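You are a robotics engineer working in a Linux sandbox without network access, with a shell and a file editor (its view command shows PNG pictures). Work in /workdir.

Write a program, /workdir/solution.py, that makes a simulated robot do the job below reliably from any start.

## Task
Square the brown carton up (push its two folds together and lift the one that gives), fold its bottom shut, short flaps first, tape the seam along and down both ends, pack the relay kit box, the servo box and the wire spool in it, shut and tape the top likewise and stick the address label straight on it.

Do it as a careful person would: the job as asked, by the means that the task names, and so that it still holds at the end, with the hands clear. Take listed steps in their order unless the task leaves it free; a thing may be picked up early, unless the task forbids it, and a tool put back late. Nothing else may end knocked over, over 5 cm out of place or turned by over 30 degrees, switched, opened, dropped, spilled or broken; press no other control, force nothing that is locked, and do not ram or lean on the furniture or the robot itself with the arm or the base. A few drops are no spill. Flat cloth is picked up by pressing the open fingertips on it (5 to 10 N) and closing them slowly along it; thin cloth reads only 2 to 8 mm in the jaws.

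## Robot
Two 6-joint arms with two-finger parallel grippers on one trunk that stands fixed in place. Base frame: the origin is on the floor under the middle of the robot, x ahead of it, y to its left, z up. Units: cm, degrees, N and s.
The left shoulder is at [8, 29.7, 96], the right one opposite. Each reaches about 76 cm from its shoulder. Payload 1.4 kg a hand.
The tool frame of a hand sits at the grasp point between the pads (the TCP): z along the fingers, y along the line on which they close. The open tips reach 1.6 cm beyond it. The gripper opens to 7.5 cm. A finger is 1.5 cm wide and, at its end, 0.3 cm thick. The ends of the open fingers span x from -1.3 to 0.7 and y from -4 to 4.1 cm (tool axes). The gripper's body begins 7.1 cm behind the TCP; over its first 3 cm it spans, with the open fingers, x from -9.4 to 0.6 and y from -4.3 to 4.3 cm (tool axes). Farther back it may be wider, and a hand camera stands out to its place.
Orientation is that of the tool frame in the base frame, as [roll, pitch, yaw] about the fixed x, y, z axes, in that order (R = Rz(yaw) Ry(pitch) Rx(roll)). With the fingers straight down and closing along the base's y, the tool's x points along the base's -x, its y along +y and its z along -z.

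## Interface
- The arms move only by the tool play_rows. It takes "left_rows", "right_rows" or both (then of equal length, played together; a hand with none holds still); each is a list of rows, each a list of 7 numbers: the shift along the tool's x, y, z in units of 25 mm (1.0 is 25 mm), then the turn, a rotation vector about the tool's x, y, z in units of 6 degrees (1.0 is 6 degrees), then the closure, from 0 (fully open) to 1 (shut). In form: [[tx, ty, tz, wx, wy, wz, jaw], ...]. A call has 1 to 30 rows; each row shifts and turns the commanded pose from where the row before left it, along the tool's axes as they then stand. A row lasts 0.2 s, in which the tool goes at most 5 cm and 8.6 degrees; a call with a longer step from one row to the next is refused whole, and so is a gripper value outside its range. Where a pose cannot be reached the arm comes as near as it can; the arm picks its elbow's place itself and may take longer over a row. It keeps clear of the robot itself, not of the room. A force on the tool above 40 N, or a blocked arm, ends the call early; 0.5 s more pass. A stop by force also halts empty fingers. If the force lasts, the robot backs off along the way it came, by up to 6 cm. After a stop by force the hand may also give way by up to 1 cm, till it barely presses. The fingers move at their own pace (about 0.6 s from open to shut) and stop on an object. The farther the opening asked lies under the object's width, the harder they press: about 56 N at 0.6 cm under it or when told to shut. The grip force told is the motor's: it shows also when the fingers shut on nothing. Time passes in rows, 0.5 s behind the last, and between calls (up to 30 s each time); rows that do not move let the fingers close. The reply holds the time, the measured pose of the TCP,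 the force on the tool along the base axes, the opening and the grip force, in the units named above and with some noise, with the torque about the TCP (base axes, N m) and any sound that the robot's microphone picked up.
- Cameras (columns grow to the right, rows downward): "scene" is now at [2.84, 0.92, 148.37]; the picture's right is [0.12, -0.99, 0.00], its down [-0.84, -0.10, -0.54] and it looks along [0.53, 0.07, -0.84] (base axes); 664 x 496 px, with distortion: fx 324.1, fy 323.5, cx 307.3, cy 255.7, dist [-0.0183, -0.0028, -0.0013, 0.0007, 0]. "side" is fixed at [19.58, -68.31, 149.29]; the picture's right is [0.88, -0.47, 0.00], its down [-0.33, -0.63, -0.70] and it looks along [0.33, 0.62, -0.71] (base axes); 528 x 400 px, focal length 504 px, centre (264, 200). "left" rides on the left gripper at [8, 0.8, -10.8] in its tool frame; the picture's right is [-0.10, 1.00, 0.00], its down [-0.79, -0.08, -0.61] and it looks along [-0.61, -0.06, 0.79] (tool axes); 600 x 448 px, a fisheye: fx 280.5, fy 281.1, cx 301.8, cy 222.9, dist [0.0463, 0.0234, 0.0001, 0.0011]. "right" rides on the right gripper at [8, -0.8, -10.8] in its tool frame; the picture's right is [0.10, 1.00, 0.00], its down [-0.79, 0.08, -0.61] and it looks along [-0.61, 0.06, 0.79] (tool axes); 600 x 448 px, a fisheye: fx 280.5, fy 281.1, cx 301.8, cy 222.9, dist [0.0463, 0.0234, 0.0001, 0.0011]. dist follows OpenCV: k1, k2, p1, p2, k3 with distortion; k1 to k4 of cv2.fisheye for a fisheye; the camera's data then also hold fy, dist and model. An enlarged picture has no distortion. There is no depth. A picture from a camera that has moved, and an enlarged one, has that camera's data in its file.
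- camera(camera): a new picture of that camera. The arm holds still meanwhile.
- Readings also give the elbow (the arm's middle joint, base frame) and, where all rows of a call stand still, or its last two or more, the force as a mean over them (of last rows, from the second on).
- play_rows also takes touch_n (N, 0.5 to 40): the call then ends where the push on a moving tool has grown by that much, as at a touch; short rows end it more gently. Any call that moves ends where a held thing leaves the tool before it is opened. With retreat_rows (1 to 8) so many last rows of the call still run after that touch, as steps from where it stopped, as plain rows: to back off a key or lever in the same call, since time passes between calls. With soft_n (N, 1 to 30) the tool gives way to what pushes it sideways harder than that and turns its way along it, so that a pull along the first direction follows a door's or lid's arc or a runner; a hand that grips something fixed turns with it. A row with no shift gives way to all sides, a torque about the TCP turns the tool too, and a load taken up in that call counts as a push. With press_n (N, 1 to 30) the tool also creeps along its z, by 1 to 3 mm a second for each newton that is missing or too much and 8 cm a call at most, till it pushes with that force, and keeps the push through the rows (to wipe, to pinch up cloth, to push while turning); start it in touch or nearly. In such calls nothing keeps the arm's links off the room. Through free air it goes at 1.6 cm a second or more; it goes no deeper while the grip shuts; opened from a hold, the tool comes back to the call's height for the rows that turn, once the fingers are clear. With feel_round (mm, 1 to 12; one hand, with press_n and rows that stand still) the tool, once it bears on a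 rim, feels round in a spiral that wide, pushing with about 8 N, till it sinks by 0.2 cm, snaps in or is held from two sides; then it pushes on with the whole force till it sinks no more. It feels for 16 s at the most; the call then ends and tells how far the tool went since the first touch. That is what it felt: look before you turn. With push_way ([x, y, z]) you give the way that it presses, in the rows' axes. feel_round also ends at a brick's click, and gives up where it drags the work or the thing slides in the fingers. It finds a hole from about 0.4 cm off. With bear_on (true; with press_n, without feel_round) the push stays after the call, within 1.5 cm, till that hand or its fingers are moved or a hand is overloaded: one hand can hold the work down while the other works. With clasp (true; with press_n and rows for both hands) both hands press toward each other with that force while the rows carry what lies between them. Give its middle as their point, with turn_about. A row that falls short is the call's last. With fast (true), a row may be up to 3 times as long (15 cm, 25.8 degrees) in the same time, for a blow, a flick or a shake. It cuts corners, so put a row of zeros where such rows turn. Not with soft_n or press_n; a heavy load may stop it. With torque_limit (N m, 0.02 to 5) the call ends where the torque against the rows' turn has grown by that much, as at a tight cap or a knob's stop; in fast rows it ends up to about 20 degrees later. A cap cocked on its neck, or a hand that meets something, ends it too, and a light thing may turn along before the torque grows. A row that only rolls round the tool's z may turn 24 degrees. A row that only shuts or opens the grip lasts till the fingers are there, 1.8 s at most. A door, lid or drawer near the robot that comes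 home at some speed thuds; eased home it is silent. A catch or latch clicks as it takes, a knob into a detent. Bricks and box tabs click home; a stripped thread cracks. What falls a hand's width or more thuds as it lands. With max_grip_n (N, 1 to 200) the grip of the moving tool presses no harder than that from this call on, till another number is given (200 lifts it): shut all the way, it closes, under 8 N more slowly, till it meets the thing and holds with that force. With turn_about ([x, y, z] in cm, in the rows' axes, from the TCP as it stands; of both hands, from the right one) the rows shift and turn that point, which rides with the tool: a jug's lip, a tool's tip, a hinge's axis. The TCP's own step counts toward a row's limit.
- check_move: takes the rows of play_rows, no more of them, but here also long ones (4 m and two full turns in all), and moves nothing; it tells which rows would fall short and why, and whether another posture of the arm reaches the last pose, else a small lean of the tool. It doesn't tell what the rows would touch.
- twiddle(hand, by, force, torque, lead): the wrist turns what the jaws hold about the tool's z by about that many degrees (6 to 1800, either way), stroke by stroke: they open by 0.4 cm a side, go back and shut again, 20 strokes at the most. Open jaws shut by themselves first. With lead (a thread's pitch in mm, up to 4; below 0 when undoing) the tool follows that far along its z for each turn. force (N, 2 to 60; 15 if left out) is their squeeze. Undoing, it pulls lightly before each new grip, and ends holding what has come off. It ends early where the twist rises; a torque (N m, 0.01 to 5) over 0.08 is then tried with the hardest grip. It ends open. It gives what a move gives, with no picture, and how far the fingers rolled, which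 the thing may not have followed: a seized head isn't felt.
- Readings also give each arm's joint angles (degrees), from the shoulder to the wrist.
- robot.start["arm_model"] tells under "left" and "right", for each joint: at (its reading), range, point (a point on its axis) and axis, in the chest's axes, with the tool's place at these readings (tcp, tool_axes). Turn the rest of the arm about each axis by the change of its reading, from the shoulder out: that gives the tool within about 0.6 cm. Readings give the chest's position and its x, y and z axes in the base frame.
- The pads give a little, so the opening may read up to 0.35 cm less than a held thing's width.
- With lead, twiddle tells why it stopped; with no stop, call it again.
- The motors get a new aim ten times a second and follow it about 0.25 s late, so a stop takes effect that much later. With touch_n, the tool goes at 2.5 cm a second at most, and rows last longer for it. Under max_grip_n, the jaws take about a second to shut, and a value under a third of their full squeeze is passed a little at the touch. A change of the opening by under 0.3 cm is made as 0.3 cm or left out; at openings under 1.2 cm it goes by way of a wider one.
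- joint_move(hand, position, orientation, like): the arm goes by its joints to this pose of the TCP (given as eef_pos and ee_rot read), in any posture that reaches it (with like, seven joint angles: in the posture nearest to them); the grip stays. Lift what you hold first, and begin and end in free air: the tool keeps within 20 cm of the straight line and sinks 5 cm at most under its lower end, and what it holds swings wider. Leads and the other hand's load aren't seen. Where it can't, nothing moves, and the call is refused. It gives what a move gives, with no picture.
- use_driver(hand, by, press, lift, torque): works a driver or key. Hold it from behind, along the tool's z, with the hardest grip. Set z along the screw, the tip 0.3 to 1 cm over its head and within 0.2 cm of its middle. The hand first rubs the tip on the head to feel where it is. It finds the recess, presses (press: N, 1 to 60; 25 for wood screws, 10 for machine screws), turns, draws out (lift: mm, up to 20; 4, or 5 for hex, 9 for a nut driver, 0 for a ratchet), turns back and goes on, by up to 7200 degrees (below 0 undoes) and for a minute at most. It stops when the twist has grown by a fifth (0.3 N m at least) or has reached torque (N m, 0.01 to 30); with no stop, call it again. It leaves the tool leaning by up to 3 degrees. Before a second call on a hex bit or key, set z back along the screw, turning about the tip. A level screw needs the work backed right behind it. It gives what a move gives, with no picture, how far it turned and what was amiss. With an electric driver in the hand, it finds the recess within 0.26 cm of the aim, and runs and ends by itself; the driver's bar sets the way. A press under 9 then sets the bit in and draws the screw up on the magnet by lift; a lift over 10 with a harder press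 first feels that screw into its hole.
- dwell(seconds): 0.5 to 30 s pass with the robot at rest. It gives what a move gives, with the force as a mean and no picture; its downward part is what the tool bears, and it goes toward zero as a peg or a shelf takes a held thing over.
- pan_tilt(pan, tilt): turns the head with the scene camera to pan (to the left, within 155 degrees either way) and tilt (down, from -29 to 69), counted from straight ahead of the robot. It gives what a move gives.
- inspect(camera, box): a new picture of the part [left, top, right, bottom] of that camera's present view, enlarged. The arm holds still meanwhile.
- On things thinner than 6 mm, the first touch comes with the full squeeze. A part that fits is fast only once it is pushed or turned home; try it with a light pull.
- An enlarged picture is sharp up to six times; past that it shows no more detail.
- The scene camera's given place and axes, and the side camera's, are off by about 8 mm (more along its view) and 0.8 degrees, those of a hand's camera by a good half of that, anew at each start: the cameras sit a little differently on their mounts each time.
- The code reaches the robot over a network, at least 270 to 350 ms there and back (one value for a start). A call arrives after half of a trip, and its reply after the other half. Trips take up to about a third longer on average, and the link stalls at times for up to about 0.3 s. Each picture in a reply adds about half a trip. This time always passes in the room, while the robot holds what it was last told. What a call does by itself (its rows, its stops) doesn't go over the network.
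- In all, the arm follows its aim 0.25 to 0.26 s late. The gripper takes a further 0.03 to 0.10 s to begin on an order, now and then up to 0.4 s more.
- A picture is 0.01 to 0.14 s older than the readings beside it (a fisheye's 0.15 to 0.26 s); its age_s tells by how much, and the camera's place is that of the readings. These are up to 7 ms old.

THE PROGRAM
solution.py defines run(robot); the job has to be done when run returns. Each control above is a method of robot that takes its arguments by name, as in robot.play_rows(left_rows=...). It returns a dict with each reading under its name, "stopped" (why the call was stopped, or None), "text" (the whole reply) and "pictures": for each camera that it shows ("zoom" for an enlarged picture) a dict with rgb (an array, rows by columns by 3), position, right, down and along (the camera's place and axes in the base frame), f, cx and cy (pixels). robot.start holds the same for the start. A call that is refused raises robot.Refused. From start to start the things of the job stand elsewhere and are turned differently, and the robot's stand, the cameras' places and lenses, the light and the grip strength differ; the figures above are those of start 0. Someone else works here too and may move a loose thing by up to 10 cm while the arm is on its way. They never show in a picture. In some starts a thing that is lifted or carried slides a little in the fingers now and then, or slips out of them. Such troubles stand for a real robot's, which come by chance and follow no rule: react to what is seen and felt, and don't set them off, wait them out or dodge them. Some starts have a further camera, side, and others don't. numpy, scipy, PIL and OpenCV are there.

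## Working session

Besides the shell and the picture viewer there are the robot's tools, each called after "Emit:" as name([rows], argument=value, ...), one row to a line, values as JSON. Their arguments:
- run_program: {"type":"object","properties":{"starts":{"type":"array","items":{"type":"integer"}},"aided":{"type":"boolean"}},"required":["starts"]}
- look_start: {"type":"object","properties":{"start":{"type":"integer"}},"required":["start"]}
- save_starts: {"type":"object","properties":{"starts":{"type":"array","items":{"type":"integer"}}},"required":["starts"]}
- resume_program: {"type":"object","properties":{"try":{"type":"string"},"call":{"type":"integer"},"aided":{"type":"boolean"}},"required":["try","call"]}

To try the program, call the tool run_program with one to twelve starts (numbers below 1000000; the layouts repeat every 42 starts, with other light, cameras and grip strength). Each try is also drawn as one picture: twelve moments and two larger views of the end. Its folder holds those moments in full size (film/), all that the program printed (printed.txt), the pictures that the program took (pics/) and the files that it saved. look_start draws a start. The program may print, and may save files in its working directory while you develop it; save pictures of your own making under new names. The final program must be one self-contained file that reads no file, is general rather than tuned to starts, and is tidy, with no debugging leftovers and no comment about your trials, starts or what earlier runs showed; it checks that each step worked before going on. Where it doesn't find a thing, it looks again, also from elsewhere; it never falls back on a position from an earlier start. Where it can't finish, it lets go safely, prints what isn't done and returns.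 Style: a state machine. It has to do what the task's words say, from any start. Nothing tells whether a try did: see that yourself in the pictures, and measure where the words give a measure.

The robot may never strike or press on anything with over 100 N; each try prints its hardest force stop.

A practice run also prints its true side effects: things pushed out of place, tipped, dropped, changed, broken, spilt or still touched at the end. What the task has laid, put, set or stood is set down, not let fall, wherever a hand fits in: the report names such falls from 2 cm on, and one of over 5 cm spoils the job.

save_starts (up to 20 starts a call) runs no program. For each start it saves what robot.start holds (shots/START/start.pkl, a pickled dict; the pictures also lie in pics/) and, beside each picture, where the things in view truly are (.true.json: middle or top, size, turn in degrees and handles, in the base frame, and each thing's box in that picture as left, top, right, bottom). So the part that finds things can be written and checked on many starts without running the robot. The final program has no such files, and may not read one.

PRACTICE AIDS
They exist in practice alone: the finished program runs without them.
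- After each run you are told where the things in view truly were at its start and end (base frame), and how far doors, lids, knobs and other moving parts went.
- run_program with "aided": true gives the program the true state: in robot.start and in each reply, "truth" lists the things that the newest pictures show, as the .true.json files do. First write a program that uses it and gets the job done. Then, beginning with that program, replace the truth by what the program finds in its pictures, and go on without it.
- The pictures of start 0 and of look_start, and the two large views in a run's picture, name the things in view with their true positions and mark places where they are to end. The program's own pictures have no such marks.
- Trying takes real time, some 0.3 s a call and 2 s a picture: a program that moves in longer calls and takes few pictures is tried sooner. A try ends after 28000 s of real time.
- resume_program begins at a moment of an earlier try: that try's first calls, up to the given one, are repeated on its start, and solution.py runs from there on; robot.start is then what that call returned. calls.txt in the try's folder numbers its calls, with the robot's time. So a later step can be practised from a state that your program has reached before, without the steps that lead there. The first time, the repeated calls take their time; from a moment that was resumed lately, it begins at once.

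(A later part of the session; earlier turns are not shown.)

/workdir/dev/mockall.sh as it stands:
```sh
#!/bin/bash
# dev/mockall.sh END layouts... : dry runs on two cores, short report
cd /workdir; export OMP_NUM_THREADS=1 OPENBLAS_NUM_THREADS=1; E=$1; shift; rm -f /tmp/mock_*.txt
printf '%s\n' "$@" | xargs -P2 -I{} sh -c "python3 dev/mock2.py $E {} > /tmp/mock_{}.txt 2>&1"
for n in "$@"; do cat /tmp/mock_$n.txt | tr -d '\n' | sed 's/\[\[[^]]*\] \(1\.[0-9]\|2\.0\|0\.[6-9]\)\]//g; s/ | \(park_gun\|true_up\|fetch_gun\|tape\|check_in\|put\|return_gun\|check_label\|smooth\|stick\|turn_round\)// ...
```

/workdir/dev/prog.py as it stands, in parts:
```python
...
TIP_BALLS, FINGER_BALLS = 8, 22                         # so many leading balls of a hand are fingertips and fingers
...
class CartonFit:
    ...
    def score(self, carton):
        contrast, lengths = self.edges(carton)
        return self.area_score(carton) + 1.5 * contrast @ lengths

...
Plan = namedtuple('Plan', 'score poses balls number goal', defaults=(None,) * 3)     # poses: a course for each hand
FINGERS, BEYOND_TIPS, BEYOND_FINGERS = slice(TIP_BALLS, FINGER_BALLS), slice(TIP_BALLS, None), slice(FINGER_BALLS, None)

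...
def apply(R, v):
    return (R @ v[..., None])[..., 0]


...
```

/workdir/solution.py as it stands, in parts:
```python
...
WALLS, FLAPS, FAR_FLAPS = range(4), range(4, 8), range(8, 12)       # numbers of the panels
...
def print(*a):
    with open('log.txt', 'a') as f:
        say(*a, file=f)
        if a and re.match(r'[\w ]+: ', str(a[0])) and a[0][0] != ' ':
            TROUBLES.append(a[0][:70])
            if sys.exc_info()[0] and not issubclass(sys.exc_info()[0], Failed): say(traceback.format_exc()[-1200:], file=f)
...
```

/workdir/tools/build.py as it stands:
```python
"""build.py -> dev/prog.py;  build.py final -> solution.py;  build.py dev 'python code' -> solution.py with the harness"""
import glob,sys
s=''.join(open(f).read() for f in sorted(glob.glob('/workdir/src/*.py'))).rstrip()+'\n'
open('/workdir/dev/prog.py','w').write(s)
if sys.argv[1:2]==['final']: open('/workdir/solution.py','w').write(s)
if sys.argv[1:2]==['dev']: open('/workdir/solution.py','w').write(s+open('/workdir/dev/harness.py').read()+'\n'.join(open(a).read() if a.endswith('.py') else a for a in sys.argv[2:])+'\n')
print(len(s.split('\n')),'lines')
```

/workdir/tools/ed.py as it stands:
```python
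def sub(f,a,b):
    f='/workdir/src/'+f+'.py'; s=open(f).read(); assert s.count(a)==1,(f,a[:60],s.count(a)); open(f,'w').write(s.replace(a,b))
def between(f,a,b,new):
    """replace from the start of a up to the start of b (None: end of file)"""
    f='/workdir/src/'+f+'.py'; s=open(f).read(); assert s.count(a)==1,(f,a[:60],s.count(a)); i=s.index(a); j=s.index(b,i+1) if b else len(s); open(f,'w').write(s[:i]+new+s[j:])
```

```bash
cd /workdir; cat src/h_plans.py; cat src/b_arm.py
```

```text
# ---------------------------------------------------------------- planning the work on the carton

SQUARING_PLACE, FLAP_PLACE, TAPING_PLACE = vec(44, -12, -90), vec(39, -4, -90), vec(42, -15, -49)     # where the arms work best
TIPPING_PLACE, PACKING_PLACE = vec(44, -10, -90), {LEFT: vec(38, -1, -130), RIGHT: vec(38, -2, -50)}
FLAP_BITE = 1.7                                         # the grasp point lies so far inside a flap's edge
FLAP_OPEN = 3.75, 6.5                                   # the jaws' opening for a flap of the standing and of the lying carton
PINCH_OPEN, PINCH_SHUT, PINCH_DEPTH = 7.2, 2.1, 3.0
WIDEST_CORNER, SAG = 135, 8
FOLD_HEIGHT = 0.87                                      # of the flat carton's fold that gives
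SQUARING_HANDS = np.array([(-21, 0, 3, 1), (-24.5, -3, 7, 4), (21, 0, 3, 1), (24.5, -3, 7, 4)])       # beside the flat carton


def apply(R, v):
    return (R @ v[..., None])[..., 0]


def stations(room, carton, ideal, spread=30, beside=np.zeros((0, 4))):
    """Free places for the carton, those nearest to the ideal one first, with room if possible for some balls beside it."""
    x, y, off = grid(np.arange(29, 66, 3), np.arange(-36, 37, 3), np.arange(-spread, spread + 1, 10))
    course = ideal[2] + off + np.round(0.5 * (np.degrees(np.arctan2(y, x)) - heading(ideal)))
    model, things = carton.but(place=vec(0, 0, 0)), room.boxes()[1:] + [PLATE]
    points, feet, hands = (part @ np.swapaxes(rz(course), 1, 2) + np.stack([x, y, 0 * x], -1)[:, None]
                           for part in (model.frame()[::3], model.feet(), beside[:, :3] + TABLE * Z))
    free = np.minimum(gap(np.insert(points, 3, 0, axis=-1), things), 3 * room.on_table(feet).min(-1) - 1.5)
    overhang = np.maximum(-room.on_table(points).min(-1), 0)
    cost = np.hypot(x - ideal[0], y - ideal[1]) / 4 + np.abs(off) / 10 + np.maximum(6 - free, 0) / 2 + overhang / 5
    if len(beside):
        cost += np.maximum(2 - gap(np.insert(hands, 3, beside[:, 3], axis=-1), things), 0)
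    return [carton.but(place=vec(x[k], y[k], course[k])) for k in np.argsort(cost)[:300] if free[k] > 1.5]


def first_good(candidates, plan, good=1.0, patience=40):
    """The first candidate whose plan scores well, or else the best of those tried, with its plan."""
    best = None, None
    for count, candidate in enumerate(candidates):
        made = plan(candidate)
        if made and (not best[1] or made.score > best[1].score):
            best = candidate, made
        if best[1] and best[1].score >= good * (1 - count / patience):
            break
    return best


def plan_sightings(room, flat, hand):
    """Poses, as unlike as can be, from which a hand's camera looks at the flat carton."""
    yaw, pitch, roll, distance = grid(range(-180, 180, 20), (35, 50, 65, 80), range(-180, 180, 30), (17, 25))
    R = pointing(yaw, pitch, roll)
    courses = Courses(hand, (flat.centre - R @ X - distance[:, None] * R[..., 2])[:, None], R[:, None], opening=7.5)
    plans = [plan for plan in courses.clear(room.boxes(), weight=0.4).ranked(len(R)) if plan.score > 1.7]
    q = courses.q[[plan.number for plan in plans], 0] * vec(1, 1, 1, 1, 1.5, 0.7)
    chosen = [np.argmin(q[:, 5])]
    for _ in range(6):
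        chosen.append(np.linalg.norm(q[:, None] - q[chosen], axis=-1).min(-1).argmax())
    return [plans[k].poses[hand][0] for k in sorted(chosen, key=lambda k: q[k, 5])]


def fold_arc(flat, tip, angles):
    """The way of a fingertip that lifts the fold which gives, from where it touches."""
    angles = np.array(angles, float)[:, None]
    return tip[..., None, :] + (WIDTH + 0.2) * ((cos(angles) - 1) * flat.R[:, 0] + np.maximum(sin(angles) - 0.035, 0) * Z)


def squared(flat):
    """The tube as it lies when it has been squared up and has sprung back."""
    return flat.but(corner=60, place=flat.place - np.r_[flat.R[:2, 0] * (1.5 + WIDTH / 2 * (1 - cos(60))), 0])


def plan_squaring(room, flat):
    """The left fingertip stands behind one fold while the right one pushes the other and lifts it."""
    if room.room_round(flat.but(corner=105)) < 0.5 or abs(wrap(flat.place[2] + 90)) > 70:
        return None
    courses = []
    for hand, tilts, opening in ((LEFT, (29, 33, 39), 0), (RIGHT, (22, 27, 33, 39), 1.3)):
        s = SIGN[hand]
        off, tilt, lean = grid((-3, -1.5, 0, 1.5, 3), tilts, range(0, 61, 10))
        R = (rz(flat.place[2] + 90) @ rx(-s * tilt) @ ry(-lean) @ DOWN)[:, None]
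        tip = placed(np.stack([0 * off - s * (LENGTH + WIDTH + 3.6 + opening) / 2, off, 0 * off + 0.4], -1), flat.place)
        way = tip[:, None] + 0 * fold_arc(flat, tip, [0] * 5) if hand == LEFT else fold_arc(flat, tip, (0, 30, 60, 85, 115))
        cost = np.abs(off) / 10 + np.abs(tilt - 33) / 15 + np.abs(lean - 20) / 100
        courses.append(Courses(hand, way - R @ TIP, R, cost, opening).clear(room.boxes()[1:]).clear(room.boxes()[:1], part=BEYOND_FINGERS))
    return best_pair(*courses, count=4)


def plan_drag(room, flat, goal):
    """Two fingertips press on the flat carton and slide it toward a goal, turning it by 45 degrees at the most."""
    angle = wrap(goal.place[2] - flat.place[2])
    goal = flat.toward(goal.but(place=vec(*goal.place[:2], flat.place[2] + angle)), 1 / np.ceil(abs(angle) / 45 + 0.01))
    course = [flat.toward(goal, share) for share in np.linspace(0, 1, 4)]
    if not room.lets_through(course):
        return None
    pairs = []
    for swing in (0, -25, 25):
        line = heading(flat.centre) / 2 + swing - (goal.place[2] - flat.place[2]) / 2
        courses = []
        for hand in HANDS:
            tips = np.array([c.centre + 9 * SIGN[hand] * rz(line + c.place[2] - flat.place[2]) @ Y for c in course])
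            tips[:, 2] = TABLE + 1
            yaw, pitch = grid(range(-90, 91, 15), range(40, 91, 10))
            R = pointing(yaw, pitch)[:, None]
            courses.append(Courses(hand, tips - R @ TIP, R, (90 - pitch) / 100).clear(room.boxes(), part=BEYOND_FINGERS))
        pairs.append(best_pair(*courses, count=8))
    return top(pairs, goal)


def flap_courses(room, hand, carton, course, wall, lift, cost=0.0):
    """Ways to hold a flap while the carton goes through a course.

    The first and last poses are clear of the flap; the second has it between the jaws, before it bends."""
    off, lean, flip = grid(np.arange(-4.5, 4.6, 1.5) * (1.5 if wall in LONG else 1), range(-75, 76, 15), (0, 180))
    course = [carton, carton] + course + course[-1:]
    axes = np.array([c.axes[4 + wall] for c in course])
    p = np.array([c.middles[4 + wall] for c in course]) + (FLAP / 2 - FLAP_BITE) * axes[..., 2]
    p[1] -= (0.3 * Z + 0.5 * axes[0, :, 2]) * bool(carton.tilt)
    p[0], p[-1] = p[1] + 4.5 * axes[0, :, 2], p[-1] + 4.3 * axes[-1, :, 2]
    p[3:-2, 2] += lift
    axes[:2] = axes[2]
    courses = Courses(hand, p + off[:, None, None] * axes[..., 0], axes @ (ry(lean) @ DOWN @ rz(flip))[:, None],
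                      cost + np.abs(lean) / 150 + np.abs(off) / 20, np.r_[[FLAP_OPEN[bool(carton.tilt)]] * 2, [0.5] * (len(course) - 3), 3.4])
    for step in (2, len(course) // 2, -2):
        courses.clear(course[step].panels([4 + wall]), [step], BEYOND_FINGERS)
        courses.clear(course[step].panels(set(range(12)) - {4 + wall}), [step], slack=0.3)
    if carton.tilt:
        courses.clear(carton.panels(set(FLAPS) - {4 + wall}), [0, 1], slack=-1.5)
    return courses.clear(room.boxes())


def plan_carry(room, carton, goal):
    """One hand takes the standing carton by an open flap and turns or slides it to the goal."""
    course = [carton.toward(goal, share) for share in np.linspace(0, 1, 7)]
    if not room.lets_through(course):
        return None
    walls = [wall for wall in WALLS if carton.flaps[wall] < 30]
    return top((flap_courses(room, hand, carton, course, wall, 0.2).best() for hand in HANDS for wall in walls), goal)


def plan_raising(room, tube, goal):
    """One hand lifts the lying carton by its upper flap, which bends up to meet the slanting hand.

    The carton hangs askew from that flap, so it lands on its near edge, short of the goal, and is then rocked upright."""
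    landing = goal.but(tilt=SAG, place=goal.place - np.r_[2.7 * goal.R[:2, 1], 0])
    if room.footing(landing) < 1:
        return None
    plans = []
    for bend in (20, 30, 40, 50):
        course = [tube.toward(landing, share).but(tilt=tilt).folded([2], -SAG)
                  for share, tilt in ((0, 90 - bend + SAG), (0.25, 50), (0.5, 33), (0.8, 18), (1, SAG), (1, SAG))]
        course = [tube.folded([2], -bend), *course, goal]
        if room.lets_through(course):
            plans += [flap_courses(room, hand, tube, course, 2, vec(1, 3, 3, 3, 3, 0.3), (bend / 48) ** 2).best() for hand in HANDS]
    return top(plans, goal)


def plan_standing(room, tube, patience=40):
    """The raising of the lying carton onto a free place."""
    ideal = vec(*FLAP_PLACE[:2], tube.place[2] / 2 - 45)
    goals = stations(room, tube.but(tilt=0), ideal, 60)[:patience + 1]
    return first_good(goals, lambda goal: plan_raising(room, tube, goal), 1.2, patience)[1]


def plan_shear(room, carton, corner):
    """The hands hold opposite flaps and shear the tube to the given corner and back to square."""
    pairs = []
    for share in (0.5, 0, 1):
        corners = np.r_[np.linspace(carton.corner, corner, 5), (corner + 90) / 2, 90]
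        course = [carton.but(corner=c, place=carton.place - share * (c - carton.corner) * Z) for c in corners]
        if room.lets_through(course):
            pairs += [best_pair(flap_courses(room, LEFT, carton, course, wall, 0.1),
                                flap_courses(room, RIGHT, carton, course, (wall + 2) % 4, 0.1), 12, course[-1])
                      for wall in WALLS if carton.outward(wall)[1] > -0.3]
    return top(pairs)


def flap_arc(carton, wall, angles, radius):
    """Points on the outside of a flap at the given angles."""
    angles, out = np.array(angles, float)[:, None], carton.outward(wall)
    return carton.hinges[4 + wall] + radius * (cos(angles) * Z - sin(angles) * out) + 0.5 * (cos(angles) * out + sin(angles) * Z)


def facing_walls(carton, walls):
    """For each hand the wall that lies on its side."""
    order = sorted(walls, key=lambda wall: -(carton.outward(wall) @ rz(heading(carton.centre) / 2))[1])
    return dict(zip(HANDS, order))


def plan_short(room, carton):
    """Each open hand folds a short flap in with one finger, then pinches it against its wall."""
    courses = []
    for hand, wall in facing_walls(carton, SHORT).items():
        off, lean, slant, flip = grid(np.arange(-4, 4.1, 1), range(-30, 31, 5), (0, 20, 40), (0, 180))
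        frame, out, hinge = carton.axes[wall], carton.outward(wall), carton.hinges[4 + wall]
        pinch = hinge - ((PINCH_OPEN + PINCH_SHUT) / 2 - BOARD) * out
        inner = np.vstack([flap_arc(carton, wall, (-25, 10, 50, 90), 5.5), pinch - PINCH_DEPTH * Z, pinch + 3 * Z])
        R = frame @ rx(-slant[:, None] * vec(1, 1, 0.8, 0.3, 0, 0.3)) @ (ry(lean) @ DOWN @ rz(flip))[:, None]
        outer = R[..., 1] * np.sign(R[..., 1] @ out)[..., None]
        p = inner + PINCH_OPEN / 2 * outer - R @ TIP + off[:, None, None] * frame[:, 0]
        cost = np.abs(off) / 20 + np.abs(lean) / 100 + slant / 200
        courses.append(Courses(hand, p, R, cost, PINCH_OPEN).clear(carton.panels([0, 2, 4, 6]), weight=1.5).clear(room.boxes()))
    return best_pair(*courses, count=10)


LONG_ANGLES, LONG_RADIUS = (-30, 0, 25, 50, 75, 90), 6.0


def plan_long(room, carton):
    """Each closed hand folds a long flap down; the last pose stands against the wall below that flap."""
    courses = []
    for hand, wall in facing_walls(carton, LONG).items():
        yaw, pitch, roll = grid(range(-180, 180, 15), range(30, 91, 10), range(-105, 106, 15))
        R = pointing(yaw, pitch, roll)[:, None]
        tips = np.vstack([flap_arc(carton, wall, LONG_ANGLES, LONG_RADIUS), flap_arc(carton, wall, [0], -0.3)])
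        one = Courses(hand, tips - R @ TIP, R, np.abs(roll) / 500 + 1 + R[:, 0, :, 2] @ unit(carton.outward(wall) + Z))
        for step, angle in ((1, 0), (3, 50), (5, 90), (6, 0)):
            flap = carton.folded(LONG, angle).panels([4 + wall])
            one.clear(flap, [step], FINGERS, 3, 0.35).clear(flap, [step], BEYOND_FINGERS)
        beyond = Box(carton.centre - 11.5 * carton.outward(wall), [30, 10, 40], carton.R)
        courses.append(one.clear([beyond] + room.boxes() + carton.panels(WALLS), part=BEYOND_FINGERS))
    return best_pair(*courses, count=6)


def plan_clasp(room, carton, goal, walls=SHORT):
    """The fingertips clasp opposite walls and carry the carton; the first and last poses stand off the walls.

    To tip it they hold it near the wall that comes to the top, so that it also turns if it swings between them."""
    course = [carton.toward(goal, share) for share in np.linspace(0, 1, 7)]
    if not room.lets_through(course):
        return None
    course = course[:1] * 2 + course + course[-1:] * 2
    lift, off = np.r_[0, 0, [2.5 if goal.tilt else 1.5] * 7, 0, 0][:, None] * Z, np.r_[3, np.zeros(9), 3][:, None] + BOARD / 2
    aside = 3 * sin(goal.tilt) * np.array([c.R[:, 1] for c in course])
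    courses = []
    for hand, wall in facing_walls(course[5], walls).items():
        swing, slant, roll = grid(range(-180, 180, 15), (25, 35, 45, 55), range(-180, 180, 30))
        axes = np.array([c.axes[wall] for c in course])
        R = axes @ (ry(swing) @ pointing(-90, slant, roll))[:, None]
        tips = np.array([c.middles[wall] for c in course]) + off * axes[..., 1] - axes[..., 2] + aside + lift
        one = Courses(hand, tips - R @ TIP, R, slant / 200).clear(room.boxes())
        for step in (1, 5, 9):
            one.clear([course[step].hull()], [step], BEYOND_FINGERS, slack=0.5)
        courses.append(one)
    return best_pair(*courses, count=6, goal=goal)


def plan_move(room, carton, goal):
    """Moves the standing carton by an open flap, or clasped when it has none."""
    if carton.flaps[:4].min() < 30:
        return plan_carry(room, carton, goal)
    return top(plan_clasp(room, carton, goal, walls) for walls in (SHORT, LONG))


def weakest(main, *others):
    """The main plan, scored by the worst of it and of the others, which are only made when needed."""
    for other in others:
        other = main and other()
        main = other and main._replace(score=min(main.score, other.score))
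    return main


# ---------------------------------------------------------------- the arms: kinematics and shape

LIMITS = np.array([[-148, 173], [-88, 118], [2, 175], [-88, 88], [2, 178], [-118, 118]], float)
STIFFNESS = vec(280, 280, 280, 13.5, 13.5, 13.5)        # of the joints, N m / rad
LEVERS = vec(55, 55, 45, 30, 25, 18)                    # cm that the hand sweeps per radian of a joint
TIP = vec(0, 0, 1.6)                                    # the fingertips in the tool frame
DOWN = np.diag([-1.0, 1.0, -1.0])                       # fingers down, hand camera toward the robot
PLATE = Box([0, 0, 81.5], [15.5, 45, 5.3])              # the arms stand on it
BODY = [Box([0, 0, 81.3], [17, 42, 5]), Box([-7, 0, 115], [6, 6, 35], corner=6),
        *[Box([4.5, y, 95], [8.8, 8.8, 9], corner=8.8) for y in (-30, 30)]]
FINGER = np.array([(.4, .15, 1.4, .25), (-.3, .15, 1.4, .25), (.4, .35, 0, .4), (-1.4, .35, 0, .4),
                   (.1, .7, -2, .75), (-1.4, .7, -2, .75), (-2.8, .7, -2, .75), (-.3, 1.2, -4.2, 1.2),
                   (-2.8, 1.2, -4.2, 1.2), (-5.3, 1.2, -4.2, 1.2), (-7.8, 1.4, -5.8, 1.3)])
PALM = np.array([(x, y, -7.5, 1.5) for x in (-8, -5.5, -3, -.4) for y in (-3.1, 0, 3.1)]
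                + [(-4.2, 0, z, 2.9) for z in (-10.5, -13.5, -16.6)] + [(-7.7, 0, -9.5, 1.8)]
                + [(x, 0, -12.2, .9) for x in (0, 2, 4, 6)] + [(9, 0, -12, 1.9)])
TIP_BALLS, FINGER_BALLS = 8, 22                         # so many leading balls of a hand are fingertips and fingers
UP_TO_WRIST = slice(-10)
ARM_ERRORS = {hand: np.zeros(9) for hand in HANDS}      # true joint angles and place of an arm, less the read ones; measured in each run


def shoulder_base(hand):
    return vec(6, 30 * SIGN[hand], 96) + ARM_ERRORS[hand][6:]


def forward(hand, q):
    """Joint points, joint axes, TCP and tool axes for joint angles (..., 6)."""
    q, s = np.asarray(q, float), SIGN[hand]
    a = [q[..., k, None] for k in range(6)]
    out = cos(a[0]) * X - s * sin(a[0]) * Y
    across = np.cross(Z, out)
    base = shoulder_base(hand) + 0 * out
    shoulder = base + 2 * out
    elbow = shoulder + 26.4 * (sin(a[1]) * out + cos(a[1]) * Z)
    fore = a[1] + a[2]
    wrist = elbow + 24.5 * (sin(fore) * out + cos(fore) * Z) + 6 * (sin(fore) * Z - cos(fore) * out)
    pitch = fore + a[3] - 90
    link, up = cos(pitch) * out - sin(pitch) * Z, sin(pitch) * out + cos(pitch) * Z
    hub = wrist + 7.4 * link
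    z = sin(a[4]) * link - s * cos(a[4]) * across
    x = -cos(a[5]) * up + s * sin(a[5]) * np.cross(z, up)
    points = np.stack([base, shoulder, elbow, wrist, hub, hub], -2)
    axes = np.stack([-s * Z + 0 * out, across, across, across, s * up, -s * z], -2)
    return points, axes, hub + 16.63 * z + 4.4 * x, np.stack([x, np.cross(z, x), z], -1)


def inverse(hand, p, R):
    """Joint angles for tool poses, and how many degrees they keep from the joints' ends."""
    s, x, z = SIGN[hand], R[..., 0], R[..., 2]
    hub = p - 4.4 * x - 16.63 * z - shoulder_base(hand)
    radius = np.hypot(hub[..., 0], hub[..., 1])
    out = hub * vec(1, 1, 0) / radius[..., None]
    pitch = np.arctan2(-z[..., 2], (z * out).sum(-1))
    side = np.arcsin(np.clip((z * np.cross(Z, out)).sum(-1), -1, 1))
    r, h = radius - 2 - 7.4 * np.cos(pitch), hub[..., 2] + 7.4 * np.sin(pitch)
    upper, fore = 26.4, np.hypot(24.5, 6)
    bend = np.arccos(np.clip((r * r + h * h - upper ** 2 - fore ** 2) / (2 * upper * fore), -1, cos(16)))
    q2 = np.arctan2(r, h) - np.arctan2(fore * np.sin(bend), upper + fore * np.cos(bend))
    q4 = bend + np.arctan2(6, 24.5)
    x0 = -np.sin(pitch)[..., None] * out - np.cos(pitch)[..., None] * Z
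    roll = np.arctan2((x * np.cross(z, x0)).sum(-1), (x * x0).sum(-1))
    q = np.degrees(np.stack([-s * np.arctan2(hub[..., 1], hub[..., 0]), q2, q4,
                             wrap(np.pi / 2 + pitch - q2 - q4, 2 * np.pi), np.pi / 2 + s * side, -s * roll], -1))
    stretch = 8 * (upper + fore - 0.5 - np.hypot(r, h))
    low, high = joint_ends(hand)
    return q, np.minimum(np.minimum(q - low, high - q).min(-1), stretch)


def joint_ends(hand, margin=0.0):
    return (LIMITS + (margin, -margin)).T + ARM_ERRORS[hand][:6]


def nearest_pose(hand, q):
    """The tool's pose at joint angles that are kept off their ends."""
    return forward(hand, np.clip(q, *joint_ends(hand, 1)))[2:]


def as_true(hand, pose, errors):
    """The pose that the tool truly has when it reads so."""
    now = ARM_ERRORS[hand][6:]
    p, R = forward(hand, inverse(hand, pose[0] + now, pose[1])[0] + errors[:6])[2:]
    return p - now + errors[6:], R


def as_read(hand, pose):
    """The pose that the tool reads when it truly stands so."""
    p, R = forward(hand, inverse(hand, *pose)[0] - ARM_ERRORS[hand][:6])[2:]
    return p - ARM_ERRORS[hand][6:], R


def arm_balls(hand, q, opening=0.0, load=()):
    """Balls (..., n, 4) that cover the hand, what it carries, and the arm."""
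    points, axes, p, R = forward(hand, q)
    fingers = np.stack([FINGER, FINGER * vec(1, -1, 1, 1)], 1).reshape(-1, 4)
    local = np.vstack([fingers, PALM, np.reshape(load, (-1, 4))])
    side = np.sign(local[:, 1:2]) * (np.arange(len(local)) < FINGER_BALLS)[:, None] * Y / 2
    shoulder, elbow, wrist, hub = (points[..., k, :] for k in (1, 2, 3, 4))
    across, up = axes[..., 1, :], SIGN[hand] * axes[..., 4, :]
    crook = elbow + 6 * np.cross(unit(wrist - elbow), across)
    links = [(hub + k * up, 3.2) for k in (4, 7)] + [(wrist + k * across, 3.3) for k in (-1.5, 1.5)]
    links += [((wrist + hub) / 2 + 5 * up, 3.0)]
    links += [(crook + (wrist - crook) * k, 3.7) for k in (0, .2, .4, .6, .8)]
    links += [(shoulder + (elbow - shoulder) * k, 4.3) for k in (.2, .4, .6, .8, 1)]
    centres = np.concatenate([p[..., None, :] + (local[:, :3] + np.multiply.outer(opening, side)) @ np.swapaxes(R, -1, -2),
                              np.stack([c for c, _ in links], -2)], -2)
    radii = np.r_[local[:, 3], [r for _, r in links]]
    return np.concatenate([centres, np.broadcast_to(radii[:, None], centres.shape[:-1] + (1,))], -1)


def body_gap(hand, q, opening):
    """How far a hand keeps from the robot's body, as the controller reckons it from the readings."""
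    errors = ARM_ERRORS[hand]
    return gap(arm_balls(hand, q - errors[:6], opening)[..., UP_TO_WRIST, :] - np.r_[errors[6:], 0], BODY)


def outreach(hand, q):
    """How far the wrist stands out from the upright axis that the arm swings about."""
    points = forward(hand, q)[0] - shoulder_base(hand)
    return (points[..., 4, :] * unit(points[..., 1, :])).sum(-1)


def pressing(hand, pose, force, at=TIP):
    """The pose to command so that the soft joints stand at `pose` while the point `at` pushes with `force`."""
    q = inverse(hand, *pose)[0]
    points, axes, p, R = forward(hand, q)
    torque = np.cross(axes, (p + R @ at - points) / 100) @ np.asarray(force, float)
    return nearest_pose(hand, q + np.degrees(torque / STIFFNESS))


def pointing(yaw, pitch, roll=0):
    """Tool axes with the fingers toward `yaw`, `pitch` below level; at roll 0 the hand camera is underneath."""
    return rz(yaw) @ ry(np.asarray(pitch) - 90) @ DOWN @ rz(roll)


def tip_at(point, R):
    return point - R @ TIP, R
```

```bash
cd /workdir; python3 tools/build.py final; python3 -m pyflakes solution.py 2>&1 | head; grep -n -i "trial\|start [0-9]\|run 0\|debug\|truth\|open(\|pickle\|TODO\|layout" solution.py | head -20; head -40 solution.py; python3 - <<'E'
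import re,ast
s=open('/workdir/solution.py').read()
t=ast.parse(s)
names=set()
for n in ast.walk(t):
    if isinstance(n,(ast.FunctionDef,ast.ClassDef)): names.add(n.name)
for n in t.body:
    if isinstance(n,ast.Assign):
        for x in ast.walk(n.targets[0]):
            if isinstance(x,ast.Name): names.add(x.id)
print([n for n in names if len(re.findall(r'\b%s\b'%n,s))<2])
print(max(len(l) for l in s.split('\n')))
E
```

```text
2593 lines
python3.13: No module named pyflakes
830:                    trial = carton.but(place=new[:3], corner=max(new[3], 2), flaps=new[4:])
831:                    score = self.score(trial)
833:                        state, best, carton = new, score, trial
import re
from collections import Counter, namedtuple
from functools import partial
from itertools import chain, islice

import cv2
import numpy as np
from scipy import ndimage, optimize
from scipy.spatial.transform import Rotation

X, Y, Z = np.eye(3)
LEFT, RIGHT = 'left', 'right'
HANDS = (LEFT, RIGHT)
SIGN = {LEFT: 1, RIGHT: -1}
OTHER = {LEFT: RIGHT, RIGHT: LEFT}


class Failed(Exception):
    """A step did not work."""


class Moved(Failed):
    """A thing is no longer where it was seen."""


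# ---------------------------------------------------------------- geometry (cm, degrees)

def vec(*values):
    return np.array(values, float)


def unit(v):
    return v / np.maximum(np.linalg.norm(v, axis=-1, keepdims=True), 1e-12)


def cos(a):
    return np.cos(np.radians(a))


def sin(a):
['FAR_FLAPS', 'BEYOND_TIPS', 'apply']
153
```

```bash
cd /workdir; grep -n "FAR_FLAPS" src/*; PYTHONPATH=tools:$PYTHONPATH python3 - <<'E'
from ed import *
sub('g_room',"FINGERS, BEYOND_TIPS, BEYOND_FINGERS = slice(TIP_BALLS, FINGER_BALLS), slice(TIP_BALLS, None), slice(FINGER_BALLS, None)","FINGERS, BEYOND_FINGERS = slice(TIP_BALLS, FINGER_BALLS), slice(FINGER_BALLS, None)")
sub('h_plans',"def apply(R, v):\n    return (R @ v[..., None])[..., 0]\n\n\n","")
sub('e_fit',"trial = carton","varied = carton"); sub('e_fit',"self.score(trial)","self.score(varied)"); sub('e_fit',"new, score, trial","new, score, varied")
E
cat src/e_carton.py | head -30; grep -rn "apply(\|BEYOND_TIPS" src dev/harness.py dev/mock2.py | head
```

```text
src/e_carton.py:6:WALLS, FLAPS, FAR_FLAPS = range(4), range(4, 8), range(8, 12)       # numbers of the panels
# ---------------------------------------------------------------- the carton

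LENGTH, WIDTH, DEPTH, FLAP, BOARD = 21.0, 15.0, 10.1, 7.5, 0.33
FLOOR = 2 * BOARD
LONG, SHORT = [0, 2], [1, 3]                            # numbers of the walls
WALLS, FLAPS, FAR_FLAPS = range(4), range(4, 8), range(8, 12)       # numbers of the panels


class Carton:
    """Four walls, hinged to a parallelogram, with four flaps at each end; it rests on the table at (x, y, heading).

    Its x runs along the seam and its z to the end that is being worked on; `tilt` turns it about x, to 90 when it lies on
    a long wall. `corner` is 2 when it is flat and 90 when it is square. Flaps are open at 0 and shut at 90; the first four
    belong to the working end. `contents` holds the places of the packed things in the carton's own axes."""

    def __init__(self, place, tilt=0.0, corner=90.0, flaps=(0,) * 8, contents=()):
        self.place, self.tilt, self.corner, self.flaps = np.array(place, float), tilt, corner, np.array(flaps, float)
        self.R, self.contents = rz(place[2]) @ rx(tilt), dict(contents)
        across = vec(cos(corner), sin(corner), 0)
        way = np.tile([X, across, -X, -across], (3, 1))
        out, up, short = np.cross(way, Z), np.repeat([1, 1, -1], 4)[:, None] * Z, np.arange(12) % 2
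        angle = np.r_[np.zeros(4), self.flaps][:, None]
        along, face = cos(angle) * up - sin(angle) * out, cos(angle) * out + sin(angle) * up
        flap = np.arange(12) > 3
        hinges = np.tile([-WIDTH * across, LENGTH * X, WIDTH * across, -LENGTH * X], (3, 1)) / 2
        hinges += up * np.where(flap, DEPTH / 2 - BOARD * short, -DEPTH / 2)[:, None]
        self.half = np.c_[np.where(short, WIDTH, LENGTH) / 2 - 0.2 * flap * (1 + short), np.full(12, BOARD / 2),
                          np.where(flap, FLAP, DEPTH) / 2]
        self.axes = self.R @ np.stack([np.cross(face, along), face, along], -1)
        middles = (hinges + along * self.half[:, 2:] + face * BOARD / 2) @ self.R.T
```

```bash
cd /workdir; PYTHONPATH=tools:$PYTHONPATH python3 - <<'E'
from ed import *
sub('e_carton',"WALLS, FLAPS, FAR_FLAPS = range(4), range(4, 8), range(8, 12)       # numbers of the panels","WALLS, FLAPS = range(4), range(4, 8)                    # numbers of the panels; the far end's flaps follow")
sub('a_geom',"import re\n",'"""Squares up, tapes, packs, shuts and labels a carton with two arms. Job holds the states, Machine runs them."""\nimport re\n')
E
python3 tools/build.py dev; dev/mockall.sh never 10 11; python3 tools/build.py final; python3 -c "
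import solution; print('ok')"
```

```text
2590 lines
10,sq,sq,up,S,L,L,L,T,up,p,p,p,p,shift,p,p,p,S,L,L,L,peel OK t=1232 cpu=32
11,sq,up,S,L,L,L,T,up,p,shift,p,p,p,p,p,p,S,L,L,L,peel OK t=1211 cpu=29
2590 lines
ok
```

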